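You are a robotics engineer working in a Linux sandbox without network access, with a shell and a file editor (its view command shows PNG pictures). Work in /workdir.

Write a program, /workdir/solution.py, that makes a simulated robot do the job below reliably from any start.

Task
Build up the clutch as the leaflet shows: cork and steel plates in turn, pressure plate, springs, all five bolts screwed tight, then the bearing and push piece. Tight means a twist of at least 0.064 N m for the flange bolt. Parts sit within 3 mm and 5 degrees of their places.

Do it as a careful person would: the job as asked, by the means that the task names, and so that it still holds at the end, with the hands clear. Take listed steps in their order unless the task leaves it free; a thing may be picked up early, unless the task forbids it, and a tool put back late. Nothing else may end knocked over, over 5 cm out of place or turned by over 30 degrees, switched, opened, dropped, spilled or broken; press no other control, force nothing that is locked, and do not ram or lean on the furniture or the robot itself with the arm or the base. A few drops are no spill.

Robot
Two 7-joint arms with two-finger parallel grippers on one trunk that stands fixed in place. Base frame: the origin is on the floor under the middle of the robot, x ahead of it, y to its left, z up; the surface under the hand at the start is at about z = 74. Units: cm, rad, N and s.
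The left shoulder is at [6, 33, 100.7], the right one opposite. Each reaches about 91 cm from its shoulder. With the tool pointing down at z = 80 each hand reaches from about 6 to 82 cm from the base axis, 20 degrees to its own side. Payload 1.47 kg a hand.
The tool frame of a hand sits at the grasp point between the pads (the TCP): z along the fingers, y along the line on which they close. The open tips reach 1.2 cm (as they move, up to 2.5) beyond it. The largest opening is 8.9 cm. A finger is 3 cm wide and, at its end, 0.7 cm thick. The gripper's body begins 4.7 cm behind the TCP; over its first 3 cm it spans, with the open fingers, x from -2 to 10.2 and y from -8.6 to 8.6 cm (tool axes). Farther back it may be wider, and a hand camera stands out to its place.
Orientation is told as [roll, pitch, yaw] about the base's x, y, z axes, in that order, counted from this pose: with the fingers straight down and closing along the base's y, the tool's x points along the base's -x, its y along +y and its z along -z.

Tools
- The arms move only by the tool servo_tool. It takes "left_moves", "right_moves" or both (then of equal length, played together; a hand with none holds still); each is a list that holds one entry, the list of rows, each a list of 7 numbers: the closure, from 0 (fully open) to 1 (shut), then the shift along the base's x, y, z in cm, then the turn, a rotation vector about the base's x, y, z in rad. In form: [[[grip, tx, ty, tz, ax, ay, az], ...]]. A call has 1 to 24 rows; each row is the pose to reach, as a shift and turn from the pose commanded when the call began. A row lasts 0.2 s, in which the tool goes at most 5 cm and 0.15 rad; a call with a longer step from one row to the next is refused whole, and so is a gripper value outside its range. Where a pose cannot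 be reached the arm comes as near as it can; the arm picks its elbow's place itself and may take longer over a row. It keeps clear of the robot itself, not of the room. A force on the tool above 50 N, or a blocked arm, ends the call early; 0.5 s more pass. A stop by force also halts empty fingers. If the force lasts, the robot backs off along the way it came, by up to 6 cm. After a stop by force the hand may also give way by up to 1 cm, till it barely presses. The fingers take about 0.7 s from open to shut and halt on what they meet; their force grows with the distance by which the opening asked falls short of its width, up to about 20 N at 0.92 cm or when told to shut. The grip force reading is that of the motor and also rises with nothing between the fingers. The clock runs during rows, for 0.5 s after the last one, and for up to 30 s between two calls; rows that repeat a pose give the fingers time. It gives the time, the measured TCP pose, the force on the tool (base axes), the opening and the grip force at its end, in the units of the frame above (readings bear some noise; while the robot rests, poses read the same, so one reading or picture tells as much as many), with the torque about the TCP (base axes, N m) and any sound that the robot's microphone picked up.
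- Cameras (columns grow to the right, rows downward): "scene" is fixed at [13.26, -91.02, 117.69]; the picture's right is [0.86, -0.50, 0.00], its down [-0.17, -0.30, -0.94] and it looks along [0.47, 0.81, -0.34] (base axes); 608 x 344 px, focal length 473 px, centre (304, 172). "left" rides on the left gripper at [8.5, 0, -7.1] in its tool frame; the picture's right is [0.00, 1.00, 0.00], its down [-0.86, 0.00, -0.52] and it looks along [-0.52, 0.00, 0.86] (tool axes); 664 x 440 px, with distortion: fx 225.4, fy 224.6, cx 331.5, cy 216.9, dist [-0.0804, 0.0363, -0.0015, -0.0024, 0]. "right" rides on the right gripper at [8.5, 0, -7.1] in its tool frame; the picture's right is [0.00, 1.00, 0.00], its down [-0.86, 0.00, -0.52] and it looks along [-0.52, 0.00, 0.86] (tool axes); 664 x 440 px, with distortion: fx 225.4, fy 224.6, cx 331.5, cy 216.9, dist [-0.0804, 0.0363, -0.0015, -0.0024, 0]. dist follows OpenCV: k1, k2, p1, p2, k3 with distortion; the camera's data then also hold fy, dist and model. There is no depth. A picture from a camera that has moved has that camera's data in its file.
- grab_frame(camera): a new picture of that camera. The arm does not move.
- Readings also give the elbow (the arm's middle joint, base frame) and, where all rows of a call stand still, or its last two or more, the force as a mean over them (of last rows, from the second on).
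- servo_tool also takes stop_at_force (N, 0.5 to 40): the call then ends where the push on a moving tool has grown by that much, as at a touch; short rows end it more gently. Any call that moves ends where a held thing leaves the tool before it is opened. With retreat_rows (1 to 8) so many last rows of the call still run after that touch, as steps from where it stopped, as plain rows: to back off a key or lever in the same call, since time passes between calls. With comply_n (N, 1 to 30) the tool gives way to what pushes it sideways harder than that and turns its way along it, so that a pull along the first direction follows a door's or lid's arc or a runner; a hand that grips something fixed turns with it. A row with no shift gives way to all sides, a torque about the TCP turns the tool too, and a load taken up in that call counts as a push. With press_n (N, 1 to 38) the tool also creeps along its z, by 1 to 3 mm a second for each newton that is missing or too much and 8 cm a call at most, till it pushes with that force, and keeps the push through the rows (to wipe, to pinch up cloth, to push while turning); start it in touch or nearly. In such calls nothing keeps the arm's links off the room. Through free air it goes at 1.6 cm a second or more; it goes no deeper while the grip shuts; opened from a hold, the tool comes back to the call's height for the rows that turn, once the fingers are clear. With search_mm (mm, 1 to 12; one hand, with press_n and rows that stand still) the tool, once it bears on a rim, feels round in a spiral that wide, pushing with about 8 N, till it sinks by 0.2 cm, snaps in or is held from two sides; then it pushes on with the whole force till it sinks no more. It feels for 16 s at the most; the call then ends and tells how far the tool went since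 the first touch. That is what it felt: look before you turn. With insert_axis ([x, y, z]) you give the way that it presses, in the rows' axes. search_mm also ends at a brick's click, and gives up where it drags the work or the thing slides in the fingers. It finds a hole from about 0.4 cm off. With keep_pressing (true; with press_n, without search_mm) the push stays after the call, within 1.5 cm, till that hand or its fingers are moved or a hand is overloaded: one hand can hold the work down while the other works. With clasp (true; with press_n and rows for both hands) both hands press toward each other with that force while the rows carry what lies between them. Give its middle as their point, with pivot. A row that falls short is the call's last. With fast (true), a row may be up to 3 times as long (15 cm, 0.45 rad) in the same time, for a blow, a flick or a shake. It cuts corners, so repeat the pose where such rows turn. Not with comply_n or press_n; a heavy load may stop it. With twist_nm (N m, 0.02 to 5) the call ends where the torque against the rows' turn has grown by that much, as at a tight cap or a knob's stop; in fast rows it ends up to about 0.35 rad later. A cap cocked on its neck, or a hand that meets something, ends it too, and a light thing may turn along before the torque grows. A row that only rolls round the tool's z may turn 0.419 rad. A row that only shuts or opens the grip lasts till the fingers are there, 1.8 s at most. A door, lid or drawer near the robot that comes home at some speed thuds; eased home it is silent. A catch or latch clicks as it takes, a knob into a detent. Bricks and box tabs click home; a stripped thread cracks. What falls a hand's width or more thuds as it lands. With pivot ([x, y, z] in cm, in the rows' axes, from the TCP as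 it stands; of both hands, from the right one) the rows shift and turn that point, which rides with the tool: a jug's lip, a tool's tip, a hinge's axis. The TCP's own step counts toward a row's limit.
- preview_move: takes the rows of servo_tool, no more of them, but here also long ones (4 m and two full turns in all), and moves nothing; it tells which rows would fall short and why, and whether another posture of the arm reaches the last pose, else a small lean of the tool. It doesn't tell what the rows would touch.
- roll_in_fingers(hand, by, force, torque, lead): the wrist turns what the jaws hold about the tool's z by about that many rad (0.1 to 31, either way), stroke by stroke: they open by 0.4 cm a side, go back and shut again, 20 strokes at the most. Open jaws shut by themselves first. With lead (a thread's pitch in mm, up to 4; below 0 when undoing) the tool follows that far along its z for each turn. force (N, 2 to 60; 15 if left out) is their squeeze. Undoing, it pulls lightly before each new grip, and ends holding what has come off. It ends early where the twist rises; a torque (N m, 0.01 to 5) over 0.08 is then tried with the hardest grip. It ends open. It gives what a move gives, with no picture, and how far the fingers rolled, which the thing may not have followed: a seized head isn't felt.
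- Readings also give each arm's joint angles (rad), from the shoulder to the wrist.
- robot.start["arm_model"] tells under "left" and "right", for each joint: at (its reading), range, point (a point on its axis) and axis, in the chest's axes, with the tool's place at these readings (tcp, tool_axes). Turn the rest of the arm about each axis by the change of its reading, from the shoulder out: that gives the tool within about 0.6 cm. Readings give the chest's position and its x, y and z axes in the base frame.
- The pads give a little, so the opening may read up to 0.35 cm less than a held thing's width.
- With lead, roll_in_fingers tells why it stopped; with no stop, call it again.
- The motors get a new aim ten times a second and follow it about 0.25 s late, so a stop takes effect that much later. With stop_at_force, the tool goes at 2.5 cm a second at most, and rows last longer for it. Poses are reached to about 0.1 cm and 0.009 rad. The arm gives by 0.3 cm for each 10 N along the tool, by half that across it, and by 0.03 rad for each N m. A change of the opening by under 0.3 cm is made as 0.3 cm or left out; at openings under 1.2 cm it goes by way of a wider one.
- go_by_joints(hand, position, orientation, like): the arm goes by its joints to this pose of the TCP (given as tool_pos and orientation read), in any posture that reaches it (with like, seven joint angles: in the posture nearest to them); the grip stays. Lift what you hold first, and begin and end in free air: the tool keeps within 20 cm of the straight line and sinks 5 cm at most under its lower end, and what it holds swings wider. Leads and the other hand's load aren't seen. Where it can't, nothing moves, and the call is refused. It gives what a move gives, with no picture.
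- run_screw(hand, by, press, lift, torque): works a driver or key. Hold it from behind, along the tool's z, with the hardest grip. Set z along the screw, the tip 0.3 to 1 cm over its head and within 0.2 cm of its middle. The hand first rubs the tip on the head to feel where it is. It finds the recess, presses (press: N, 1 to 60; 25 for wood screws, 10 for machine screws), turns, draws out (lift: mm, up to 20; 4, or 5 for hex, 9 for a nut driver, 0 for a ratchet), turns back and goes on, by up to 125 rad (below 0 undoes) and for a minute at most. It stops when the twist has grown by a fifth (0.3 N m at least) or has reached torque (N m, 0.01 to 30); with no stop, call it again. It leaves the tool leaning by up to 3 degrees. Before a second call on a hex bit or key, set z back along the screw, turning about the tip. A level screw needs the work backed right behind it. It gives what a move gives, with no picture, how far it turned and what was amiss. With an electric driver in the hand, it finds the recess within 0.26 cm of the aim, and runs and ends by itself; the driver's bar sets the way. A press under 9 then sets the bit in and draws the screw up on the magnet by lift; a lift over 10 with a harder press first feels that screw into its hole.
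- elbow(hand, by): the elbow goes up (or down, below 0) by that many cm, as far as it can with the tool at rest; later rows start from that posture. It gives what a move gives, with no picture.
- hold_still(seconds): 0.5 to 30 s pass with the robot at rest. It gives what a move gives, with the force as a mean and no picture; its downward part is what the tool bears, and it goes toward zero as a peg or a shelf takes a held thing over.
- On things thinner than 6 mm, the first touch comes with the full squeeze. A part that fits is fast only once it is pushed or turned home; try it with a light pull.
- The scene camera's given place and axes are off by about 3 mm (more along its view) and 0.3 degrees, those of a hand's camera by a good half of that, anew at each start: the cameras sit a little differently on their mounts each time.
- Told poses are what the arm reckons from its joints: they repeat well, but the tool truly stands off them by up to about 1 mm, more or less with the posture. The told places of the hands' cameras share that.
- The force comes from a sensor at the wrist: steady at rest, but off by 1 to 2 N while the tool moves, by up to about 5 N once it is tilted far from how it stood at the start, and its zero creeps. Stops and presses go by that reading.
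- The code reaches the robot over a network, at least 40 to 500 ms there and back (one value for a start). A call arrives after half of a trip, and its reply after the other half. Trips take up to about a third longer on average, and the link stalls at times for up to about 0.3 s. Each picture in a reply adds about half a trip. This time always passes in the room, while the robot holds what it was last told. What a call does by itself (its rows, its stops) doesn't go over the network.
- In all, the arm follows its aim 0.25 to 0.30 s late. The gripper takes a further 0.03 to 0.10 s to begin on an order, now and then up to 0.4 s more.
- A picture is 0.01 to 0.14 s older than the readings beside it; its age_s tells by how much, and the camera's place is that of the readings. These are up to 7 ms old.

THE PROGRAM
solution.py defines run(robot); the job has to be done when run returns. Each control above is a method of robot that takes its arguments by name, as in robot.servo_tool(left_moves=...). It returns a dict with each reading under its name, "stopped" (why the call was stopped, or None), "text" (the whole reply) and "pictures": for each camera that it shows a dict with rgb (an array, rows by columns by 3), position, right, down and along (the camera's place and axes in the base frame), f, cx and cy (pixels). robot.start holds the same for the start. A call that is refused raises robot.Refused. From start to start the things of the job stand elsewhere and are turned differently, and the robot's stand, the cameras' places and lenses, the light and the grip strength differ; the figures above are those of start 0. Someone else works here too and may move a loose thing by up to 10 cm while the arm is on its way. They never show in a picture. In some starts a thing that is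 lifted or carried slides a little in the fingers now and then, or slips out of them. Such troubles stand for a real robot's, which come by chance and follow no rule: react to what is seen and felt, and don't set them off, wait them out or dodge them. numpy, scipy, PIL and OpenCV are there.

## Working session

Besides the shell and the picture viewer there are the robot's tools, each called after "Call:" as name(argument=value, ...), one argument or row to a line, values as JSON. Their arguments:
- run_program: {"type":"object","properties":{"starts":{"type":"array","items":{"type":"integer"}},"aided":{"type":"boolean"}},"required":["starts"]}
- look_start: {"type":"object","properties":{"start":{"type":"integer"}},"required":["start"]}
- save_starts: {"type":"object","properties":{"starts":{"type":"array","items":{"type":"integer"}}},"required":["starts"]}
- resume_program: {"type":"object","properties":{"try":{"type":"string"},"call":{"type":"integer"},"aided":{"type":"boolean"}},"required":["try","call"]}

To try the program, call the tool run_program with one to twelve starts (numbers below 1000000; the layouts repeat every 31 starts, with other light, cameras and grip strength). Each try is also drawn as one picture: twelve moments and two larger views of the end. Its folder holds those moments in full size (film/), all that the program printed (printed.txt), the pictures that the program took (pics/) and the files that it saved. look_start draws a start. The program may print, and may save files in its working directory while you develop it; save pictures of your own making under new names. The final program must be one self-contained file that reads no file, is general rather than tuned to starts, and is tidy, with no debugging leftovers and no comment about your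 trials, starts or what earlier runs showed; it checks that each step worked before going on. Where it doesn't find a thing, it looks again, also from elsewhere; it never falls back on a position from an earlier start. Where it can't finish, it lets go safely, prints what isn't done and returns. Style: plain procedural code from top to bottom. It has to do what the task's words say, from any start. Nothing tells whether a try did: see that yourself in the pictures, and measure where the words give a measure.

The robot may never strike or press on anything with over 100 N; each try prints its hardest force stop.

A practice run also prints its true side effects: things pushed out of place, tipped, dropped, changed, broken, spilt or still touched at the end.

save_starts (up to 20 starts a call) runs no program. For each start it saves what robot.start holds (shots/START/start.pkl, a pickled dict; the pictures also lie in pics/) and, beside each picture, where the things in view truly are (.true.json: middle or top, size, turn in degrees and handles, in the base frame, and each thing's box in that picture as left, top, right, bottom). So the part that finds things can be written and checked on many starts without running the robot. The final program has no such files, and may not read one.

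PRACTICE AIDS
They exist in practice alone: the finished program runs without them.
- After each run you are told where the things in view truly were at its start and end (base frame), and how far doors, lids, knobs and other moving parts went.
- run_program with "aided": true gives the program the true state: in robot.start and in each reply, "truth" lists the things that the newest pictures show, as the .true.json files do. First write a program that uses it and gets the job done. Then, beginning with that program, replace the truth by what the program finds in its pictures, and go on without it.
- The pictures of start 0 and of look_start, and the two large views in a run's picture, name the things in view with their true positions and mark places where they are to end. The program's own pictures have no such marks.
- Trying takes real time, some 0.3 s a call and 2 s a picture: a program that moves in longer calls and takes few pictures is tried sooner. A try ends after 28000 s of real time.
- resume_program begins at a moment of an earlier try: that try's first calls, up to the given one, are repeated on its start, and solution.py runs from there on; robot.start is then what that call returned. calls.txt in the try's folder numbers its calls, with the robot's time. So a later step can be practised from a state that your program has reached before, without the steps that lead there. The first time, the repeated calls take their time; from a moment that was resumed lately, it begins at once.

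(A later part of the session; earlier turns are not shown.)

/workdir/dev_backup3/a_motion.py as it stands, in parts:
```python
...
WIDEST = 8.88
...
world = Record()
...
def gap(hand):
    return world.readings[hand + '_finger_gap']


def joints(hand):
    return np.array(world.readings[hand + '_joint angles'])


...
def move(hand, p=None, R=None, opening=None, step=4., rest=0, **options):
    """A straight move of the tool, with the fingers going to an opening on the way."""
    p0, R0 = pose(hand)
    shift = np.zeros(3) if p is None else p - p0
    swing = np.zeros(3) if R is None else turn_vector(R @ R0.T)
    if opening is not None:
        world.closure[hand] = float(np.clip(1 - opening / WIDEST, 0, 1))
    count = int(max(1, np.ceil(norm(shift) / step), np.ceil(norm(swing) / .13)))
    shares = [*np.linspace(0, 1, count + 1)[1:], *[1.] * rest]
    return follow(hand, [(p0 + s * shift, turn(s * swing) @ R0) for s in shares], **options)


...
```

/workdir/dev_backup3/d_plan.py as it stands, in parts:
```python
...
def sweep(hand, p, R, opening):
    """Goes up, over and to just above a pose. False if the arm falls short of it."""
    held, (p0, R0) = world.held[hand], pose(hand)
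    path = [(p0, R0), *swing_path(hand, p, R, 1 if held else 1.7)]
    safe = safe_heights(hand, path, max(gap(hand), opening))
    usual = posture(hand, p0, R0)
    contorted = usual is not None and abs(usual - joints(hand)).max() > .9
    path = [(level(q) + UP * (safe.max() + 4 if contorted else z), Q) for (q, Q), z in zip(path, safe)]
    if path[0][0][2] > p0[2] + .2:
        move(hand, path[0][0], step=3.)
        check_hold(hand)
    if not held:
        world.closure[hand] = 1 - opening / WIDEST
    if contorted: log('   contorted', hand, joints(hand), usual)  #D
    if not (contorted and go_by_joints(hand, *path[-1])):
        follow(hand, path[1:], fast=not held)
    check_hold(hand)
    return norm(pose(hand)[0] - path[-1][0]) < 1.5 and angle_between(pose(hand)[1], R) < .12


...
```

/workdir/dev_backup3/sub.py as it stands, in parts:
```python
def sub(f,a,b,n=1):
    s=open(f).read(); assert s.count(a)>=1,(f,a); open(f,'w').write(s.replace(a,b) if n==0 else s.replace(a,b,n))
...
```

```bash
cd /workdir/dev; sed -n 1,300p e_job.py
```

```text
# ---------------------------------------------------------------- taking stock

def truth_of(kind, p):  #D
    names = {'cork': 'cork', 'steel': 'steel', 'plate': 'pressure', 'spring': 'spring', 'bolt': 'bolt', 'bearing': 'bearing', 'push piece': 'push'}  #D
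    found = [t for t in world.truth or [] if names[kind] in t['name'] and norm(np.array(t['centre']) - p) < 3]  #D
    t = found and min(found, key=lambda t: norm(np.array(t['centre']) - p))  #D
    return 'TRUTH %s yaw %d tilt %d' % (np.round(np.array(t['centre']) - p, 2).tolist(), t['yaw'], t['tilt']) if t else ''  #D
def tell(what, part):  #D
    log(what, part.kind, part.centre, 'tilt %d yaw %d fit %.2f pic %d' % (np.degrees(np.arccos(min(part.axis[2], 1))), np.degrees(part.yaw), part.fit, world.count), truth_of(part.kind, part.centre))  #D
def survey_views(middle):
    """Pictures from straight above the bench; their places vary from round to round."""
    views, shift = [], 4 * polar(2.4 * world.surveys) * (world.surveys > 0)
    R = turn_z(PI) @ turn([0, .547, 0]) @ POINTING_DOWN
    world.surveys += 1
    for hand in sorted(SIDE, key=lambda hand: -norm(pose(hand)[0] - PARKED[hand][0])):
        for x, y in ((-12, 40), (9, 40), (9, 13), (-12, 13)):
            p = np.array([middle[0] + x, middle[1] * .6 + y * SIDE[hand], 103]) - R @ CAMERA_AT
            p = next((q for q in (p + shift, p, p - [4, 0, 0]) if posture(hand, q, R) is not None), None)
            if p is not None:
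                travel(hand, p, R, 2.8)
                views.append(look(hand))
    return views


def map_bench(views):
    flat = find_flat(views)
    rings = [part for part in flat if part.kind in RINGS]
    places = rings + [rack for rack in world.racks if all(norm(level(rack.centre - ring.centre)) > 4 for ring in rings)]
    racks = [find_rack(views_of(views, level(place.centre) + WOOD_TOP * UP, 3), place, flat) for place in places]
    world.racks = [rack for rack in racks if rack]
    map_ground(views, flat)
    world.parts = flat


def missing(kind):
    """Whether fewer loose parts of a kind are known than the job still needs."""
    return sum(part.kind == kind for part in world.parts) < world.to_fit.count(kind)


def survey(views=None):
    """Looks over the whole bench and lists the loose parts anew."""
    views = views or survey_views(world.basket.centre)
    map_bench(views)
    for kind in filter(missing, REPEATS):
        fallen = find_fallen(views, kind, world.parts)
        if fallen: tell(' fallen', fallen)  #D
        world.parts += [fallen] if fallen else []
    small = find_small(views, obstacles(), map_points(BENCH))
    small = [part for part in small if part.fit > .5 + .1 * max(abs(part.centre[1] - world.basket.centre[1]) - 50, 0)]
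    world.parts, world.stale = sort_out(world.parts + small), False
    log('SURVEY', 'pic', world.count, *['%s%s' % (part.kind[:3], np.round(part.centre[:2]).astype(int).tolist()) for part in world.parts], 'MISSING', [k for k in set(world.to_fit) if missing(k)])  #D


def get_bearings():
    """Finds the basket, calibrates both hand cameras on its posts and takes stock."""
    first = [make_view(hand, world.robot.start['pictures'][hand], pose(hand), gap(hand)) for hand in SIDE if not world.surveys]
    basket = world.basket or (find_basket(first) if first else None)
    for hand in SIDE:
        if not go_by_joints(hand, PARKED[hand][0] + 2 * UP, PARKED[hand][1]):
            park(hand)
    views = survey_views(basket.centre if basket else np.array([60., 0, 0]))
    world.basket = find_basket(views)
    if not world.basket:
        raise Setback('the clutch basket is not to be seen')
    map_bench(views)
    centres = {}
    for hand in ('right', 'left'):
        near = views_of([view for view in views if view.hand == hand], posts().mean(0), 2)
        if not calibrate(hand, look_round(hand, viewpoints(hand, posts().mean(0))[1]) + near):
            world.tried_at.append(world.basket.centre)
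            raise Setback('the posts are not to be made out')
        centres[hand] = world.basket.centre.copy()
    world.basket.centre = (centres['left'] + centres['right']) / 2
    world.offset = {hand: centre - world.basket.centre for hand, centre in centres.items()}
    for view in views:
        aim(view, world.correction[view.hand])
    survey(views)
    return True


def forget(part):
    world.parts = [other for other in world.parts if other is not part]


def inspect(part, hand):
    """Looks closely at a small part and at what lies round it. Returns the part as it is now, and the pictures."""
    cost, spots = viewpoints(hand, part.centre, part)
    if cost > 2.6:
        other_cost, other_spots = viewpoints(OTHER[hand], part.centre, part)
        if other_cost < cost - .5:
            hand, spots = OTHER[hand], other_spots
    views = look_round(hand, spots)
    if not views:
        raise Setback(f'the {part.kind} cannot be seen closely')
    world.parts = [other for other in world.parts if other.kind not in SMALL or norm(other.centre - part.centre) > 3]
    x, y = cell_of(part.centre)
    found = find_small(views, obstacles(), map_points(BENCH)[max(x - 26, 0):x + 27, max(y - 26, 0):y + 27])
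    world.parts = sort_out(world.parts + [other for other in found if other.fit > .55])
    alike = [other for other in world.parts if other.kind == part.kind and norm(other.centre - part.centre) < 3]
    if not alike:
        log('   not found; saw', [(o.kind, o.centre.round(1).tolist(), round(o.fit, 2)) for o in found], 'pic', world.count)  #D
        raise Setback(f'the {part.kind} is not where it was')
    return min(alike, key=lambda other: norm(other.centre - part.centre)), views


def look_again(hand, part, views):
    """Refines a part's place with one more picture; it must still be there."""
    views.append(look(hand))
    before = part.centre
    if part.kind in SMALL:
        others = obstacles(part)
        fit_small(views, part, others)
        bundles, spacing = rays_round(views[-1:], part, others)
        shape = SHAPES[part.kind][:-1] if socketed(part) else SHAPES[part.kind]
        common, area = overlap(bundles, spacing, shape, part.centre, part.axis)
        there = part.fit > .45 and (area < 1 or common > .35)
        log('   last view', area, common)  #D
    else:
        there = fit_flat(views[-1:], part, [other for other in obstacles(part) if not on_basket(part, 13) or other.kind in SMALL]).fit > .6
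    tell(' hover', part)  #D
    if not there or norm(part.centre - before) > 1.5:
        raise Setback(f'the {part.kind} has moved')


# ---------------------------------------------------------------- handling

def lower(hand, p, R, step=.2, force=3):
    """Goes gently to a pose; returns how far short of it a touch stopped the hand."""
    stopped = move(hand, p, R, step=step, stop_at_force=force)['stopped']
    check_hold(hand)
    return float(norm(pose(hand)[0] - p)) if stopped else 0.


def let_go(hand, by=.8):
    held, world.held[hand] = world.held[hand], None
    move(hand, opening=max(gap(hand) + by, 1.6), rest=1)
    return held


def approach(part, seat):
    """Looks at a part and hovers over it, ready to grip. Returns the part as it is now, and the plan if there is one."""
    views, plan = [], plan_grip(part, seat)
    if part.kind in SMALL:
        part, views = inspect(part, plan[0] if plan else 'left' if part.centre[1] > 0 else 'right')
        tell(' seen', part)  #D
        plan = plan_grip(part, seat)
    for looks in range(4):
        if not plan:
            break
        hand, grip, _ = plan
        hover = grip.p + UP * (1.3 + max(np.vstack(hulls(part))[:, 2].max() - grip.p[2] + tip_reach(grip.width), 0) + 1.5 * norm(grip.R[:2, 2]))
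        if looks and views[-1].hand == hand and norm(pose(hand)[0] - hover) < 1.2 and angle_between(pose(hand)[1], grip.R) < .3:
            break
        travel(hand, hover, grip.R, grip.opening)
        if looks < 3:
            look_again(hand, part, views)
            plan = plan_grip(part, seat)
    return part, plan


def take(part, hand, grip):
    """Goes down, grips a part and lifts it."""
    log(' grip', hand, grip.use, 'lean %.2f cost %.1f open %.1f rise %.2f' % (np.arccos(-grip.R[2, 2]), grip.cost, grip.opening, grip.rise), grip.p)  #D
    world.failed_grips.append((grip.p, grip.R))
    ring = part.kind in RINGS
    near = grip.p - grip.R[:, 2] * ring
    move(hand, level(near) + UP * max(pose(hand)[0][2] - .8, grip.p[2] + 1), grip.R, grip.opening)
    settle(hand, level(near) + UP * pose(hand)[0][2], grip.R, .07)
    if ring and norm(grip.R[:2, 2]) > .3:
        lower(hand, near, grip.R, .3)
    flush = ring and grip.rise > .15
    short = lower(hand, grip.p - .4 * UP * flush, grip.R, .3 - .15 * flush) - .4 * flush
    p, R = pose(hand)
    if short < .3:
        move(hand, opening=0, **(dict(press_n=5, rest=5) if flush else {}))
    log(' shut', 'short', short, 'gap', gap(hand), 'of', grip.width, pose(hand)[0] - grip.p, world.readings[hand + '_contact_force'])  #D
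    least, most = (.4, grip.width + .45) if grip.use == 'rough' else (1, 2.25) if ring else grip.width + np.array([-.25, .25])
    if short >= .3 or not least < gap(hand) < most:
        move(hand, opening=grip.opening)
        move(hand, pose(hand)[0] + 3 * UP)
        raise Setback(f'the grip on the {part.kind} failed')
    forget(part)
    world.held[hand] = hold_of(part, grip, p, R)
    world.held[hand].width = gap(hand)
    move(hand, p + 3.5 * UP, R, step=.7)
    check_hold(hand)
    world.failed_grips.pop()


def pick(part, seat):
    """Takes a part up, or else a neighbour that leaves no room for that. Returns the hand and what it is to do next."""
    for _ in range(3):
        world.tried_at.append(part.centre)
        part, plan = approach(part, seat)
        if plan:
            take(part, *plan[:2])
            world.tried_at.pop()
            return plan[0], plan[2]
        near = [other for other in world.parts if other.kind in SMALL and 0 < norm(other.centre - part.centre) < 9]
        if not near:
            break
        part, seat = min(near, key=lambda other: tries(other.centre) + norm(other.centre - part.centre) / 9), None
    raise Setback(f'there is no room to grip the {part.kind}')


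def measure_hold(hand, view):
    """Corrects, from a picture of this hand's camera, how the part sits in the fingers. False if it is not made out."""
    held, (p, R) = world.held[hand], view.tool
    part = as_held(held, p, R)
    tell('  expected', part)  #D
    if held.kind in SMALL:
        axis, pinch = part.axis, p + R[:, 2] * (tip_reach(held.width) - .3)
        lever = (pinch - part.centre) @ axis
        pivot = part.centre + lever * axis
        bundles, spacing = rays_round([view], part, obstacles())

        def prior(centres, axes):
            return np.hstack([(centres + lever * axes - pivot) @ R * [3, 15, 10], (axes - axis) @ R * [3, 30, 3]])

        if len(bundles[0][2]) < 150:
            return False
        swings = np.array([turn(R[:, 1] * angle) @ axis for angle in (0, -.3, .3, -.6, .6)])
        _, part.centre, axis_found, part.fit, _ = match_silhouettes(bundles, spacing, SHAPES[held.kind], part.centre, swings, prior)
        set_attitude(part, turn_onto(axis, axis_found) @ attitude(part))
    else:
        fit_flat([view], part)
    tell('  measured', part)  #D
    if part.fit > .62:
        held.centre, held.axes = R.T @ (part.centre - p), R.T @ attitude(part)
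    return part.fit > .62


def pass_over(giver):
    """Hands a part that is held by its side to the other hand, which takes it by its top."""
    held, taker, meeting = world.held[giver], OTHER[giver], np.array([41., 0., 90.])
    half = np.arccos(-held.axes[2, 2]) / 2
    giving, taking = (np.array([0, -SIDE[hand] * np.sin(half), -np.cos(half)]) for hand in (giver, taker))
    R, Q = frame(-taking, giving), frame([1, 0, 0], taking)
    travel(giver, meeting - R @ held.centre, R)
    settle(giver, meeting - R @ held.centre, R, .08)
    measure_hold(giver, look(giver))
    wanted = end_hold(held.kind)
    p = as_held(held, *pose(giver)).centre - Q @ wanted.centre
    try:
        travel(taker, p - 5 * taking, Q, wanted.width + 1.4, alone=False)
        move(taker, p - 1.6 * taking, Q, step=1.5)
        settle(taker, p - 1.6 * taking, Q, .07)
        short = lower(taker, p, Q, .3, 4)
        wanted.centre = pose(taker)[1].T @ (as_held(held, *pose(giver)).centre - pose(taker)[0]) * [1, 0, 1]
        move(taker, opening=0)
        log(' pass', 'short', short, pose(taker)[0] - p, 'gap', gap(taker), world.readings[taker + '_contact_force'])  #D
        if short > .4 or abs(gap(taker) - wanted.width) > .3:
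            move(taker, opening=wanted.width + 1.4)
            raise Setback(f'the {held.kind} was not taken over')
        world.held[taker] = wanted
        let_go(giver, 1.4)
    finally:
        leaver = giver if world.held[taker] else taker
        move(leaver, pose(leaver)[0] - 6 * pose(leaver)[1][:, 2], step=1.5)
        park(leaver)
    check_hold(taker)
    return taker


def set_down(hand):
    """Lays the held part on free mat where both hands reach it."""
    held = world.held[hand]
    spot = clear_spot(held.kind)
    rest = rest_pose(hand, held, pose(hand)[1], spot, heights(obstacles()))
    _, p, R = rest or (0, spot + UP * (tip_reach(held.width) + 1), straight_down(hand, spot))
    travel(hand, p + 2 * UP, R)
    lower(hand, p - .1 * UP, R, .25)
    part = as_held(let_go(hand, 1.4), *pose(hand))
    part.centre[2] += BENCH - lowest(SHAPES[part.kind], part.centre, part.axis)
    part.rivals = {part.kind: part}
    move(hand, pose(hand)[0] + 4 * UP, step=1.5)
    world.parts.append(part)
    log(' set down', part.kind, part.centre, part.axis)  #D


def empty_hands():
    for hand in SIDE:
        if world.held[hand] and gap(hand) < world.held[hand].width * .55:
            world.held[hand] = None
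        if world.held[hand]:
            move(hand, pose(hand)[0] + 3 * UP, step=1.5)
            set_down(hand)


# ---------------------------------------------------------------- putting parts in

def seat_offset(view, part):
    """Where this picture shows the basket, against where it is thought to be."""
    view.free = view.free * (1 - painted(view, [part] + [other for other in world.fitted if other.kind == 'bolt'], .1))
    numbers, places = sight_posts(view, .3)
    shift = np.median(places - posts()[numbers], 0) if len(numbers) > 1 else np.zeros(3)
    log('  posts', numbers, shift)  #D
    return shift * (norm(shift) < .25)
```

```bash
cd /workdir/dev; sed -n 301,600p e_job.py
```

```text
def poke(hand, p, R, start, force):
    """Lowers the tool straight down from a height toward p; returns where a touch or the end of the way finds it."""
    if pose(hand)[0][2] < start - .1:
        move(hand, level(pose(hand)[0]) + UP * start)
    settle(hand, level(p) + UP * start, R, .04)
    lower(hand, p, R, .15, force)
    return pose(hand)[0]


def feel_in(hand, p, R, entry):
    """Lowers a part to p. While it stops at the height where it would enter, tries the likeliest place not yet tried."""
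    held, play = world.held[hand], 2.5 if world.held[hand].kind == 'plate' else 1
    if held.kind == 'bolt':
        rim = poke(hand, p + .36 * R[:, 1] - .3 * UP, R, entry + .7, 2.5)[2]
        log('  rim', rim - entry)  #D
        if rim < entry - .3:
            rim = max(rim, poke(hand, p - .36 * R[:, 1] - .3 * UP, R, entry + .7, 2.5)[2])
        sight = R @ (held.centre + [0, 0, 1.1] - CAMERA_AT)
        p, entry = level(p + sight / sight[2] * (rim - entry)) + UP * (rim - .6), rim
    offsets = play * np.dstack([*np.mgrid[-.5:.51:.02, -.5:.51:.02], np.zeros((51, 51))])
    odds = (1 + ((offsets @ R[:, :2] / [.17, .13] / play) ** 2).sum(2)) ** -2.5
    for _ in range(10):
        offset = offsets[np.unravel_index(cv2.GaussianBlur(odds, (0, 0), 2.5).argmax(), odds.shape)]
        reached = poke(hand, p + offset, R, entry + .45, 6)
        log('  feel', (reached - p) @ R[:, :2], 'depth', entry - reached[2], world.readings[hand + '_contact_force'])  #D
        if reached[2] < entry - min(.6, .42 * (entry - p[2])):
            return True
        odds *= np.where(norm(offsets - level(reached - p)) < .11 * play, .03, 1) * np.where(norm(offsets - offset) < .06 * play, .4, 1)
    return False


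def thread_on(hand, p, R, entry):
    """Lowers a spring over its post and into the plate's cup, feeling round where it is stopped."""
    poke(hand, p, R, entry + .6, 8)
    for _ in range(2):
        log('  thread', (pose(hand)[0] - p) @ R[:, :2], 'depth', entry - pose(hand)[0][2], 'of', entry - p[2])  #D
        if pose(hand)[0][2] > p[2] + .25:
            move(hand, rest=4, press_n=5, search_mm=3, insert_axis=[0, 0, -1])
            check_hold(hand)
    return entry - pose(hand)[0][2] > min(2.1, entry - p[2] - .3) and norm(level(pose(hand)[0] - p)) < .75


def aim_at(hand, seat, firmly):
    """The pose in which to let the held part go, the tool's height at its entry, and a place above that."""
    held = world.held[hand]
    found = seat_pose(hand, held, seat, joints(hand)[6] * (held.kind != 'bolt' or firmly), 3 if firmly else .15)
    if not found:
        raise Setback(f'the {held.kind} is held askew')
    p, R = found
    entry = ENTRY[held.kind] - (R @ held.centre)[2]
    return p, R, entry, level(p) + UP * (max(entry, p[2]) + (3 if held.kind in RINGS else 1.3))


def seat_part(hand, seat):
    """Brings the held part over its seat, puts it in and lets go."""
    held = world.held[hand]
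    for _ in range(3):
        R = aim_at(hand, seat, False)[1]
        place = showing_place(hand, R) if held.kind in SMALL else None
        if place is not None:
            travel(hand, place, R)
        measure_hold(hand, look(hand))
        p, R, entry, hover = aim_at(hand, seat, held.kind in SMALL)
        travel(hand, hover, R)
        view = look(hand)
        if held.kind not in SMALL and not measure_hold(hand, view):
            move(hand, hover + 4 * UP - 4 * R[:, 0], R)
            measure_hold(hand, look(hand))
        p, R, entry, hover = aim_at(hand, seat, True)
        p = p + seat_offset(view, as_held(held, *view.tool))
        if angle_between(pose(hand)[1], R) > .25 or norm(pose(hand)[0] - hover) > 2:
            travel(hand, hover, R)
        log(' seat', hand, p, 'entry', entry, 'lean %.2f q7 %.1f' % (np.arccos(-R[2, 2]), joints(hand)[6]))  #D
        if p[2] > entry - .15 or held.kind in RINGS:
            settle(hand, p + UP, R)
            done = lower(hand, p - .15 * UP * (held.kind in RINGS), R, .15, 2.5) < .9
            log('  lowered', pose(hand)[0] - p)  #D
        else:
            done = (thread_on if held.kind == 'spring' else feel_in)(hand, p, R, entry)
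        if done:
            let_go(hand, .7)
            world.placed = True
        move(hand, level(pose(hand)[0]) + UP * max(pose(hand)[0][2] + 3.5 * done, hover[2]), step=1.2)
        if done:
            return
    raise Setback(f'the {held.kind} does not go in')


def nearest_hand(p):
    """The hand that is closest to a place over the basket, of those that reach it pointing down."""
    return min(SIDE, key=lambda hand: norm(pose(hand)[0] - p) + 99 * (not reaches(hand, p, straight_down(hand, p), 4)))


def look_into_basket():
    middle = world.basket.centre + 6.5 * UP
    hand = nearest_hand(middle + 8 * UP)
    R = straight_down(hand, middle) @ turn([0, .3, 0])
    travel(hand, middle - R @ (17 * CAMERA_LOOKS + CAMERA_AT), R, WIDEST)
    return look(hand)


def work_down(ring, turned):
    """Turns and centres a ring that hangs on the basket's rim with both finger tips, so that it drops."""
    p = level(ring.centre) + UP * (WALL_TOP - .7 + tip_reach(WIDEST))
    hand = nearest_hand(p)
    R = turn_z(turned) @ straight_down(hand, p)
    travel(hand, p + 2.5 * UP, R, WIDEST)
    settle(hand, p + 1.8 * UP, R)
    lower(hand, p, R, .15, 2.5)
    p, shift = pose(hand)[0], level(world.basket.centre - ring.centre)
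    angle = wrap(world.basket.yaw - ring.yaw, 2 * PI / REPEATS[ring.kind]) * (2.2 if ring.kind == 'cork' else 1)
    steps = [(p + min(2 * s, 1) * shift, turn_z(s * angle) @ R) for s in np.linspace(0, 1, 11)[1:]]
    steps += [(p + shift + polar(1.5 * s, .1), turn_z(angle + .15 * np.sin(s)) @ R) for s in np.linspace(0, 2 * PI, 13)[1:]]
    follow(hand, steps, press_n=2)
    move(hand, level(pose(hand)[0]) + UP * (p[2] + 2.5), step=1.)


def ring_seated(kind):
    """Whether a ring of this kind lies on top of the stack; one that hangs on the rim is helped down."""
    for turned in (0, 1.1, -1.1, .5):
        view = look_into_basket()
        ring = fit_flat([view], thing(kind, level(world.basket.centre) + UP * (ENTRY[kind] - .3)))
        tell(' rim', ring)  #D
        if ring.fit < .66 or ring.centre[2] < 79.8:
            wall = circle(5.3, 48, 79.5 - .25 * (sum(other in RINGS for other in world.to_fit) - 1)) + level(world.basket.centre)
            brown = np.mean(sample(cv2.add(view.share['wood'], view.share['red']), project(view, wall)) > 100)
            log('  brown', brown)  #D
            return (brown > .25) == (kind == 'cork')
        if norm(level(ring.centre - world.basket.centre)) > .9 or (kind == 'cork' and turned < 0):
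            return False
        work_down(ring, turned)
    raise Setback(f'the {kind} plate hangs on the rim')


def feel_top(kind, seat):
    """Touches a seat from above with shut fingers. Returns the hand, and how much higher than a fitted part it is met."""
    p = level(seat) + UP * (TOP[kind] + tip_reach(0))
    hand = nearest_hand(p)
    R = straight_down(hand, p)
    travel(hand, p + UP * (4.5 if kind == 'plate' else 2.2), R, 0)
    settle(hand, level(p) + UP * pose(hand)[0][2], R, .1)
    lower(hand, p - .6 * UP, R, .25, 2.5)
    log('  top', kind, pose(hand)[0] - p)  #D
    return hand, pose(hand)[0][2] - p[2]


def tighten(hand, seat):
    """Screws the bolt that stands in a post's bore in; True once the twist has risen to that of a tight bolt."""
    p = level(seat) + UP * (SEATED['bolt'] + .3 + tip_reach(1.2))
    R = straight_down(hand, p)
    move(hand, p + 1.6 * UP, R, 2.6, rest=2)
    settle(hand, p + 1.2 * UP, R)
    if lower(hand, p, R) > .3:
        return False
    for _ in range(3):
        reply = call('roll_in_fingers', hand=hand, by=31, lead=1., torque=.1)
        log('  rolled', [l[:200] for l in reply['text'].split('\n') if 'roll' in l], pose(hand)[0] - p, gap(hand))  #D
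        if reply['stopped']:
            break
    world.closure[hand] = 1 - gap(hand) / WIDEST
    move(hand, pose(hand)[0] + 3 * UP, step=1.5)
    return 'twist' in (reply['stopped'] or '')


def seated(kind, seat):
    """Whether a part is home in its seat. One that is nearly there is helped in, and a bolt is screwed tight."""
    if kind in RINGS:
        return ring_seated(kind)
    tight = kind != 'bolt'
    for _ in range(4):
        hand, high = feel_top(kind, seat)
        if high > .27 and kind != 'bolt':
            move(hand, rest=4, press_n=5, search_mm=3, insert_axis=[0, 0, -1])
        move(hand, pose(hand)[0] + 2.5 * UP, step=1.5)
        if high < -.27 or (high < .27 and tight):
            break
        if kind == 'bolt' and high < 1.1:
            tight = tighten(hand, seat)
    if abs(high) > .27 or not tight:
        return False
    if kind == 'spring':
        view = look(hand)
        coils = level(seat) + np.r_[circle(.7, 12, 82.3), circle(.7, 12, 81.7)]
        log('  blue', sample(view.share['blue'], project(view, coils)).mean() / 255)  #D
        return True  #D
        return sample(view.share['blue'], project(view, coils)).mean() > 80
    return True


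# ---------------------------------------------------------------- the job

def lying_on(ring):
    """A small part that would be lifted with a ring or the plate, or None."""
    inner, outer = (0, 5.8) if ring.kind == 'plate' else (4.5, 6.05)
    for part in world.parts:
        if part.kind in SMALL:
            points = (np.vstack([*hulls(part), part.centre]) - ring.centre) @ attitude(ring)
            if ((norm(points[:, :2]) > inner) & (norm(points[:, :2]) < outer) & (points[:, 2] > 0)).any():
                return part


def choose(kind):
    """The loose part of a kind that is in the way on the basket, or else promises the least trouble; or None."""
    def trouble(part):
        awkward = 1 - abs(part.axis[2]) if kind in SMALL else bool(lying_on(part)) - 9 * on_basket(part, 12.5)
        return tries(part.centre) + norm(part.centre - world.basket.centre) / 100 + (1 - part.fit) * 2 + awkward
    return min((part for part in world.parts if part.kind == kind), key=trouble, default=None)


def attempt(kind, seat):
    """One go at a step; True once the part is found to be home."""
    empty_hands()
    if world.stale:
        survey()
    if not world.placed and missing(kind) and seated(kind, seat):
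        return True
    if not world.placed:
        part = choose(kind)
        if not part:
            raise Setback(f'no {kind} is to be seen')
        log('TRY', kind, part.centre, tries(part.centre))  #D
        in_the_way = lying_on(part) if kind not in SMALL else None
        hand, purpose = pick(in_the_way or part, None if in_the_way else seat)
        if purpose == 'rest':
            set_down(hand)
            return False
        seat_part(pass_over(hand) if purpose == 'pass' else hand, seat)
    home = seated(kind, seat)
    world.placed = False
    if not home:
        raise Setback(f'the {kind} is not in its seat')
    return True


def persist(step, *arguments, times=12):
    """Repeats a step till it has worked; after a setback the bench is looked over anew."""
    for _ in range(times):
        if step is not withdraw and (world.readings['time'] > LIMIT or CRASHES[0] > 3): return False  #D
        try:
            if step(*arguments):
                return True
        except (Setback, world.robot.Refused) as setback:
            print('Setback:', setback)
            log('SETBACK', setback)  #D
            world.stale = True
        except Exception:  #D
            import traceback; log('CRASH', traceback.format_exc()); world.stale = True; CRASHES[0] += 1  #D
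    return False


def withdraw():
    empty_hands()
    for hand in SIDE:
        park(hand)
    return True


def run(robot):
    vars(world).update(
        robot=robot, readings=dict(robot.start), arms=robot.start['arm_model'], chest=np.array(robot.start['chest position']),
        closure=dict.fromkeys(SIDE, 0.), held=dict.fromkeys(SIDE), correction=dict.fromkeys(SIDE, np.zeros(6)),
        mat_colour=dict.fromkeys(SIDE, (-.32, -.12, 80)), offset=dict.fromkeys(SIDE, np.zeros(3)), basket=None, ground=None,
        mat=False, racks=[], parts=[], fitted=[], failed_grips=[], tried_at=[], surveys=0, stale=True, placed=False,
        to_fit=['cork', 'steel'] * 3 + ['cork', 'plate'] + ['spring'] * 5 + ['bolt'] * 5 + ['bearing', 'push piece'])
    world.meta, world.count, world.truth = [], 0, None  #D
    if persist(get_bearings, times=4):
        while world.to_fit:
            kind = world.to_fit[0]
            seat = posts()[5 - world.to_fit.count(kind)] if kind in ('spring', 'bolt') else world.basket.centre
            log('== STEP', 20 - len(world.to_fit), kind)  #D
            open('state_%d.pkl' % (20 - len(world.to_fit)), 'wb').write(zlib.compress(pickle.dumps({'at': world.readings['time'], **{k: v for k, v in vars(world).items() if k not in ('robot', 'readings', 'meta', 'count', 'results', 'candidates')}})))  #D
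            if not persist(attempt, kind, seat):
                break
            if kind not in RINGS:
                world.fitted.append(thing(kind, level(seat) + UP * (82.75 if kind == 'bolt' else SEATED[kind]), yaw=world.basket.yaw))
            world.to_fit.pop(0)
            world.stale |= kind == 'plate'
    persist(withdraw, times=3)
    print('Not done: ' + ', '.join(world.to_fit) if world.to_fit else 'The clutch is built up.')
```

```bash
cd /workdir/dev; sed -n 295,388p c_find.py; cat bench.py sv.py sub.py st.py
```

```text
def resting_poses(kind, terrain):
    """For a grid of places on the bench, the middle and the axis that a flat thing would have if it came to rest there."""
    axes = np.vstack([UP, *(circle(np.sin(tilt), 16, np.cos(tilt)) for tilt in (.07, .14, .22, .31, .41, .52, .64, .78))])
    underside = np.r_[circle(5.7, 32, -.5), circle(3.4, 16, -1.6)] if kind == 'plate' else circle(5.3, 48, SHAPES[kind][0][1])
    padded, (rows, columns) = np.pad(terrain, 30, mode='edge'), terrain.shape
    levels = []
    for axis in axes:
        points = underside @ turn_onto(UP, axis).T
        cells = np.round(points[:, :2] / CELL).astype(int) + 30
        levels.append(np.max([padded[i:i + rows:2, j:j + columns:2] - np.float32(z) for (i, j), z in zip(cells, points[:, 2])], 0))
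    return map_points(0)[::2, ::2] + UP * np.min(levels, 0)[..., None], axes[np.argmin(levels, 0)]


def find_fallen(views, kind, known):
    """A ring or the plate that lies anyhow, on other things or on the basket, or None."""
    centres, axes = resting_poses(kind, heights(fixtures() + known))
    x = unit(np.cross([0, 1, 0], axes))
    spokes = x[..., None, :] * circle(1, 24)[:, :1] + np.cross(axes, x)[..., None, :] * circle(1, 24)[:, 1:2]
    total, count = np.zeros(centres.shape[:2]), np.zeros(centres.shape[:2]) + 12
    for view in views:
        near = norm(centres - view.origin) < 1.5 * (view.origin[2] - BENCH)
        inner, wall, outer = (project(view, centres[near, None] + radius * spokes[near]) for radius in (4., 5.3, 6.5))
        contrast = [norm(sample(view.rgb, wall) - sample(view.rgb, side)) for side in ((outer,) if kind == 'plate' else (inner, outer))]
        colour = sample(view.share['grey'], wall) + (kind == 'cork') * sample(view.share['wood'], wall)
        seen = sample(view.free * (1 - painted(view, known)), wall)
        total[near] += (seen * colour / 255 * np.minimum(np.min(contrast, 0) / 25 + .2, 1)).sum(1)
        count[near] += sample(view.free, wall).sum(1)
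    seeds = peaks(total / count * (centres[..., 2] < POST_TOP + 3), centres, .2, 1.6, 8)
    seeds = [thing(kind, p, axes[tuple(k // 2 for k in cell_of(p))]) for _, p in seeds] + [thing(kind, world.basket.centre + UP * 6.7)]
    found = [fit_flat(views_of(views, seed.centre, 3), seed) for seed in seeds]
    found = [part for part in found if part.fit > .6 and all(norm(part.centre - other.centre) > 1.5 for other in known)]
    return max(found, key=lambda part: part.fit, default=None)


# ---------------------------------------------------------------- heights over the bench

def find_rack(views, ring, flat):
    """The middle and the direction of the rack where a ring lies or lay, or None."""
    masks = [view.free * (1 - painted(view, flat + fixtures(), .3)) for view in views]
    offsets = np.dstack([*np.mgrid[-6:6.01:.15, -6:6.01:.15], np.zeros((81, 81))])
    wood, count = bench_map(views, [v.share['wood'] for v in views], masks, level(ring.centre) + UP * (WOOD_TOP - .3) + offsets)
    seen = (count > 0) & (norm(offsets) < 7.2)
    if not .3 * seen.sum() < wood[seen].sum() < .8 * seen.sum():
        return None
    angles, shifts = np.arange(0, PI, PI / 120), np.arange(-1.5, 1.51, .1)
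    sideways = offsets[seen] @ polar(angles + PI / 2).T
    score = np.array([(wood[seen] - .5) @ (abs(sideways - shift) < 3.25) for shift in shifts])
    shift, angle = np.unravel_index(score.argmax(), score.shape)
    return Record(centre=level(ring.centre) + polar(angles[angle] + PI / 2, shifts[shift]), yaw=angles[angle])


def raise_to(heights, part, grow=0.):
    for piece in hulls(part, grow):
        low, high = cell_of(piece.min(0) - CELL), cell_of(piece.max(0) + CELL)
        patch = heights[low[0]:high[0] + 1, low[1]:high[1] + 1]
        mask = np.zeros(patch.shape, np.uint8)
        cells = (piece[:, 1::-1] - [-76, 24]) / CELL - low[::-1]
        cv2.fillConvexPoly(mask, cv2.convexHull(np.round(cells * 8).astype(np.int32)), 1, shift=3)
        np.maximum(patch, mask * np.float32(piece[:, 2].max() - grow), out=patch)


def heights(parts):
    """The ground's heights with these things on it."""
    result = world.ground.copy()
    for part in parts:
        raise_to(result, part)
    return result


def disc(radius):
    return cv2.getStructuringElement(cv2.MORPH_ELLIPSE, (2 * int(radius) + 1,) * 2)


def opened(mask, size):
    return cv2.morphologyEx(mask.astype(np.uint8), cv2.MORPH_OPEN, disc(size / CELL / 2)) > 0


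def closed(mask, size):
    return ~opened(~mask, size)


def map_ground(views, flat):
    """The heights of all that stays on the bench: wood, racks, the basket's base, and tall things like the leaflet."""
    points = map_points(BENCH)
    masks = [view.free * (1 - painted(view, flat + fixtures(), .2)) for view in views]
    wood = bench_map(views, [v.share['wood'] for v in views], masks, map_points(WOOD_TOP - .2))[0] > .5
    shares, counts = zip(*(bench_map([view], [view.share['mat']], [view.free], points) for view in views))
    world.mat = mat = (np.max(shares, 0) > .6) | world.mat & (np.sum(counts, 0) < 2)
    boards = opened(closed(wood, 3), 9)
    ground = np.where(opened(wood, .5) | boards, WOOD_TOP, BENCH).astype(np.float32)
    outlines = cv2.findContours(cv2.erode((boards & ~closed(mat, 1)).astype(np.uint8), disc(.75 / CELL)), cv2.RETR_EXTERNAL, cv2.CHAIN_APPROX_NONE)[0]
    world.boards = [map_points(WOOD_TOP)[line[:, 0, 1], line[:, 0, 0]] for line in outlines if cv2.contourArea(line) * CELL ** 2 > 100]
    for rack in world.racks:
        along, across = np.moveaxis(abs((points - rack.centre) @ turn_z(rack.yaw))[..., :2], -1, 0)
"""bench.py PATTERN [per-run] : survey benchmark"""
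from sv import *
import sys, multiprocessing as mp
quiet(); cv2.setNumThreads(1)
def one(x):
    r,s,g=x; V,T=load_survey(r,s,g); t0=time.time(); survey(V); dt=time.time()-t0
    P=[p for p in world.parts if p.kind in SMALL]; out=[]; used=set()
    T=[t for t in T if not (norm(level(np.array(t['centre'])-world.basket.centre))<3.2 and t['centre'][2]>80)]
    for t in T:
        d=[norm(p.centre-t['centre']) for p in P]+[9]; k=int(np.argmin(d))
        if d[k]>1.3: out.append('MISS %s%s'%(t['kind'][:3],t['centre'])); continue
        p=P[k]; used.add(k); tilt=np.degrees(np.arccos(p.axis[2])); tt=t['tilt'] if p.kind in HEADED else min(t['tilt'],180-t['tilt'])
        if p.kind!=t['kind']: out.append('KIND %s%s'%(t['kind'][:3],t['centre']))
        elif p.kind=='bearing' or d[k]>.5 or abs(tilt-tt)>20 or p.fit<.55: out.append('%s e%.2f t%d/%d f%.2f'%(p.kind[:3],d[k],tilt,tt,p.fit))
    for kind in SMALL:
        Q=sorted([p for p in P if p.kind==kind],key=lambda p:-p.fit); n=world.to_fit.count(kind)
        out+=['XTRA %s%s %.2f'%(kind[:3],(p.centre-level(world.basket.centre)).round(0).astype(int).tolist(),p.fit) for p in Q[n:]]
        out+=['low %s%s %.2f'%(kind[:3],(p.centre-level(world.basket.centre)).round(0).astype(int).tolist(),p.fit) for p in Q[:n] if p.fit<.55]
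        if len(Q)<n: out.append('SHORT %s'%kind)
    return '%s/%d/%d %.0fs '%(r[1:3]+r[9:].rjust(3,'_'),s,g[0],dt)+' | '.join(out).replace(', ',' ')
if __name__=='__main__':
    S=surveys(sys.argv[1]); per=int(sys.argv[2]) if len(sys.argv)>2 else 99; X=[]
    for r in sorted({x[0] for x in S}):
        L=[x for x in S if x[0]==r]; X+=[L[k] for k in sorted(set(np.linspace(0,len(L)-1,min(per,len(L))).round().astype(int)))]
    with mp.Pool(2) as pool:
        for line in pool.imap(one,X): print(line,flush=True)
from dv import *
import re
def surveys(pattern):
    out=[]
    for folder in sorted(glob.glob(f'/workdir/runs/{pattern}')):
        run=folder.split('/')[-1]; meta=pickle.load(open(folder+'/meta.pkl','rb'))
        steps=[(float(l.split()[0]),int(l.split()[3])) for l in open(folder+'/log.txt') if '== STEP' in l]
        groups=[]
        for n,m in enumerate(meta,1):
            if m['name']=='survey_views':
                if groups and groups[-1][-1]==n-1 and len(groups[-1])<8: groups[-1].append(n)
                else: groups.append([n])
        for g in groups:
            t=meta[g[0]-1]['time']; step=max([s for a,s in steps if a<=t+.5],default=0)
            if len(g)>5: out.append((run,step,g))
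    return out
def load_survey(run,step,g):
    for k in ('mat','boards','to_fit'): vars(world).pop(k,None)
    view=replay(run,step); V=[view(n) for n in g]; T=[]
    world.to_fit=(['cork','steel']*3+['cork','plate']+['spring']*5+['bolt']*5+['bearing','push piece'])[step:]
    for v in V:
        for t in v.truth:
            if t['kind'] in SMALL and all(norm(np.array(t['centre'])-u['centre'])>.5 for u in T): T.append(t)
    return V,T
if __name__=='__main__':
    S=surveys('021*'); print(len(S)); print([(r[9:],s,g[0]) for r,s,g in S])
def sub(f,a,b,n=1):
    s=open(f).read(); assert s.count(a)>=1,(f,a); open(f,'w').write(s.replace(a,b) if n==0 else s.replace(a,b,n))
def between(f,a,b,new):
    s=open(f).read(); i=s.index(a); j=s.index(b,i+1) if b else len(s); open(f,'w').write(s[:i]+new+s[j:])
A,B,C,D,J='a_motion.py','b_views.py','c_find.py','d_plan.py','e_job.py'
"""st.py RUNPREFIX kind : one line per pick of that kind"""
import sys,glob,re
kind=sys.argv[2]
for f in sorted(glob.glob(f'/workdir/runs/{sys.argv[1]}*/log.txt')):
    cur=None; out=[]; last=None
    for l in open(f):
        w=l.split()
        if len(w)<2: continue
        m=re.search(r' (hover|seen) ([a-z ]+) \[(.*?)\] tilt (\d+) .*fit (\S+)',l)
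        if m: last=m
        if w[1]=='grip':
            cur=[f.split('/')[-2][9:],w[0],w[2][0],w[3],'t'+last[4],'z'+last[3].split(',')[2].strip(),'ln'+w[5],'r'+w[11]] if last[2]==kind else None
            if cur: out.append(cur)
        elif cur is not None:
            if w[1]=='shut': cur.append('g'+w[5])
            elif w[1]=='expected': e=eval(re.search(r'\[.*?\]',l)[0]); et=int(re.search(r'tilt (\d+)',l)[1])
            elif w[1]=='measured':
                p=eval(re.search(r'\[.*?\]',l)[0]); cur.append('m%.2f/%d/%s'%(sum((a-b)**2 for a,b in zip(p,e))**.5,int(re.search(r'tilt (\d+)',l)[1])-et,re.search(r'fit (\S+)',l)[1][1:]))
            elif w[1]=='pass': cur.append('P'+l.split('gap ')[1].split()[0])
            elif w[1]=='rim' and len(w)==3: cur.append('rim'+w[2])
            elif w[1]=='feel': cur.append('f'+l.split('depth ')[1].split()[0])
            elif w[1]=='thread': cur.append('th'+l.split('depth ')[1].split()[0])
            elif w[1]=='top': cur.append('top'+w[-1][:-1])
            elif w[1]=='set': cur.append('REST'); cur=None
            elif w[1]=='SETBACK': cur.append('!!'+' '.join(w[3:])); cur=None
            elif w[1]=='==': cur=None
    for c in out: print(' '.join(c)[:170])
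```

```bash
cd /workdir/dev; cp -r /workdir/dev /workdir/dev_backup4 2>/dev/null; python - <<'E'
from sub import *
sub(J,"        return True  #D\n","")
sub(D,"        world.closure[hand] = 1 - opening / WIDEST\n","        world.closure[hand] = closure_for(opening)\n")
sub(A,"        world.closure[hand] = float(np.clip(1 - opening / WIDEST, 0, 1))\n","        world.closure[hand] = closure_for(opening)\n")
sub(J,"    world.closure[hand] = 1 - gap(hand) / WIDEST\n","    world.closure[hand] = closure_for(gap(hand))\n")
sub(A,"def joints(hand):","def closure_for(opening):\n    return float(np.clip(1 - opening / WIDEST, 0, 1))\n\n\ndef joints(hand):")
E
cat dv.py; cat t29.py; cat z.py; export OMP_NUM_THREADS=1; time python bench.py '021*' 2
```

```text
from d1 import *
import time,os
for f in ('a_motion','b_views','c_find','d_plan','e_job'):
    try: exec(open(f'/workdir/dev/{f}.py').read())
    except FileNotFoundError: pass
np.set_printoptions(precision=2,suppress=True,linewidth=200)
def log(*a): print(*[np.round(x,2) if isinstance(x,(float,np.ndarray)) else x for x in a])
def setup(s,names=None):
    run=glob.glob(f'/workdir/runs/01[45]_start{s}')[0]
    st=load(s); world.start=st; world.arms=st['arm_model']; world.chest=np.array(st['chest position']); world.readings=dict(st)
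    world.correction={h:np.zeros(6) for h in SIDE}; world.offset={h:np.zeros(3) for h in SIDE}; world.mat_colour={h:[-.32,-.12,80] for h in SIDE}
    world.mat=False; world.racks=[]; world.parts=[]; world.tried_at=[]; world.count=0; world.truth=None; world.to_fit=['cork','steel']*3+['cork','plate']+['spring']*5+['bolt']*5+['bearing','push piece']
    V=[]
    for m in dataset(run.split('/')[-1]):
        if names and not any(m['name'].startswith(n) for n in names): continue
        v=make_view(m['hand'],m['pic'],m['pose'],m['gap']); v.name=m['name']; V.append(v)
    return V,pickle.load(open(run+'/truth.pkl','rb'))['truth']
def colours(v):
    c={'mat':(0,70,0),'grey':(255,255,255),'blue':(0,80,255),'wood':(170,120,20),'red':(255,0,0)}
    return (sum(v.share[k][...,None]/255.*np.array(c[k]) for k in c)*(.4+.6*v.free[...,None])).astype(np.uint8)
def crop(v,img,c,half=2.6,size=160):
    uv=project(v,np.array(c,float)); r=half*225/norm(np.array(c)-v.origin)*1.15
    M=np.array([[size/2/r,0,size/2-uv[0]*size/2/r],[0,size/2/r,size/2-uv[1]*size/2/r]])
    return cv2.warpAffine(img,M,(size,size),flags=cv2.INTER_CUBIC)
NAMES={'cork friction plate':'cork','steel clutch plate':'steel','pressure plate':'plate','clutch spring':'spring','flange bolt':'bolt','release bearing':'bearing','push piece':'push piece'}
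STARTS=(5,9,10,12,13,15,18,19,20,22,27,30)
def prepared(s,names=('survey','cal')):
    world.fitted=[]
    global log
    V,T=setup(s,names); _l=log; log=lambda *a:None
    world.basket=find_basket([v for v in V if v.name=='survey'])
    for h in SIDE: calibrate(h,[v for v in V if v.name=='cal' and v.hand==h])
    for v in V: aim(v,world.correction[v.hand])
    log=_l
    for t in T: t['kind']=NAMES.get(t['name'])
    return V,T
def quiet():
    global log
    log=lambda *a:None
import zlib
def replay(run,step=0):
    """World state of a run at a step, and a function giving the view of picture n."""
    folder=glob.glob(f'/workdir/runs/{run}')[0]
    vars(world).update(pickle.loads(zlib.decompress(open(f'{folder}/state_{step}.pkl','rb').read())))
    meta=pickle.load(open(folder+'/meta.pkl','rb')); world.metas=meta
    for k,v in dict(mat=False,boards=[],tried_at=[],count=0,truth=None,readings={},to_fit=(['cork','steel']*3+['cork','plate']+['spring']*5+['bolt']*5+['bearing','push piece'])[step:]).items(): vars(world).setdefault(k,v)
    fs=sorted([f for f in glob.glob(folder+'/pics/*.png') if not f.split('/')[-1].startswith('000')],key=lambda f:int(f.split('/')[-1].split('_')[0]))[-len(meta):]
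    def view(n):
        m=meta[n-1]; pic=dict(m['pic'],rgb=cv2.imread(fs[n-1])[...,::-1].copy())
        v=make_view(m['hand'],pic,m['pose'],m['gap']); v.meta=m; v.n=n
        v.truth=[dict(t,kind=NAMES.get(t['name'])) for t in m['truth'] or []]
        return v
    return view
from dv import *
import dv
quiet()
for s in STARTS:
    V,T=prepared(s); S=[v for v in V if v.name=='survey']
    t0=time.time(); survey(S); P=world.parts
    print(s,'%.0fs'%(time.time()-t0),sum(p.kind not in SMALL for p in P),' | '.join(k[:3]+' '+' '.join('%d'%(100*p.fit)+('' if p.axis[2]>.9 else '-' if p.axis[2]>-.7 else 'v') for p in P if p.kind==k) for k in SMALL),[k for k in set(world.to_fit) if missing(k)], len(world.boards),flush=True)
"""z.py RUN x y z half pic... : crops round a place (rgb and colour classes)"""
from dv import *
import sys
run=sys.argv[1]; c=np.array(list(map(float,sys.argv[2:5]))); half=float(sys.argv[5]); view=replay(run,0); ims=[]
col='-c' in sys.argv
for n in [a for a in sys.argv[6:] if a!='-c']:
    a,b=(n.split('-')*2)[:2]
    for k in range(int(a),int(b)+1):
        v=view(k); uv=project(v,c)
        if not(20<uv[0]<644 and 10<uv[1]<360) or (a!=b and norm(c-v.origin)>42): continue
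        im=crop(v,v.rgb,c,half,240); im=np.clip(im*(110/max(im.mean(),40)),0,255).astype(np.uint8); cv2.putText(im,str(k),(3,16),0,.6,(255,255,0),2); ims.append(im)
        if col: ims.append(crop(v,colours(v),c,half,240))
save('a',grid(ims[:24],6 if len(ims)>4 else len(ims)))
21__0/0/1 10s bea e0.07 t0/0 f0.57 | XTRA bol[-6 17 75] 0.54 | XTRA pus[-7 44 75] 0.56
21__0/14/103 5s bea e0.02 t0/0 f0.73
21_10/0/1 7s bea e0.06 t30/31 f0.67
21_10/19/137 4s 
21_14/3/23 7s spr e0.53 t64/90 f0.77 | bea e0.08 t0/0 f0.54 | low bea[25 27 74] 0.54
21_14/12/185 6s bea e0.08 t0/0 f0.55 | low bea[25 27 74] 0.55
21_16/0/1 10s spr e1.12 t0/0 f0.81 | KIND bea[41.4 10.8 74.5] | SHORT bearing | XTRA bol[-20 25 75] 0.69
21_16/18/122 7s bea e0.04 t0/0 f0.64
21_17/0/1 6s bea e0.14 t0/0 f0.65
21_17/18/228 4s MISS bea[5.2 -53.0 1.3] | SHORT bearing
21_21/0/1 7s spr e0.72 t0/0 f0.81 | bea e0.20 t0/13 f0.63 | pus e0.14 t0/0 f0.54 | low pus[-10 3 75] 0.54
21_21/19/233 3s XTRA spr[-21 11 76] 0.85
21_23/0/1 8s bea e0.04 t0/0 f0.73 | MISS pus[41.0 -14.1 75.2] | SHORT push piece
21_23/18/169 4s bea e0.09 t0/0 f0.69
21_24/0/1 8s bea e0.17 t0/0 f0.67
21_24/17/128 4s bea e0.17 t0/0 f0.72
21__3/0/1 8s bea e0.14 t0/0 f0.63 | XTRA bol[-9 14 75] 0.54
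21__3/17/131 4s bea e0.16 t0/0 f0.64
21__4/0/1 8s bea e0.13 t0/0 f0.58
21__4/18/210 4s bea e0.14 t0/0 f0.63
21__6/0/1 9s bea e0.02 t0/0 f0.66 | XTRA bol[-4 44 75] 0.54
21__6/17/227 4s MISS bea[49.4 29.3 75.9] | SHORT bearing
21__7/0/1 8s spr e0.92 t0/0 f0.87 | bea e0.01 t0/0 f0.69 | KIND pus[59.2 -9.3 75.2]
21__7/19/197 5s MISS pus[59.2 -9.3 75.2] | low pus[3 -9 77] 0.54
real	1m20.200s
user	2m32.267s
sys	0m2.726s
```

```bash
cd /workdir/dev; python z.py 021_start16 41.4 10.8 74.5 4 1-8 -c; cp ../view/a.png ../view/a1.png; python z.py 021_start6 49.4 29.3 75.9 4 227-234 -c; cp ../view/a.png ../view/a2.png;  python z.py 021_start23 41 -14.1 75.2 4 1-8 -c; cp ../view/a.png ../view/a3.png; python z.py 021_start7 59.2 -9.3 75.2 4 197-204 -c; cp ../view/a.png ../view/a4.png; python - <<'E'
import cv2,numpy as np
ims=[cv2.imread(f'/workdir/view/a{k}.png') for k in (1,2,3,4)]
print([i.shape for i in ims])
W=max(i.shape[1] for i in ims)
ims=[np.pad(i,((0,6),(0,W-i.shape[1]),(0,0))) for i in ims]
im=np.vstack(ims); cv2.imwrite('/workdir/view/a.png',cv2.resize(im,None,fx=.75,fy=.75,interpolation=cv2.INTER_AREA))
E
```

```text
[(240, 480, 3), (240, 480, 3), (240, 1440, 3), (720, 1440, 3)]
```

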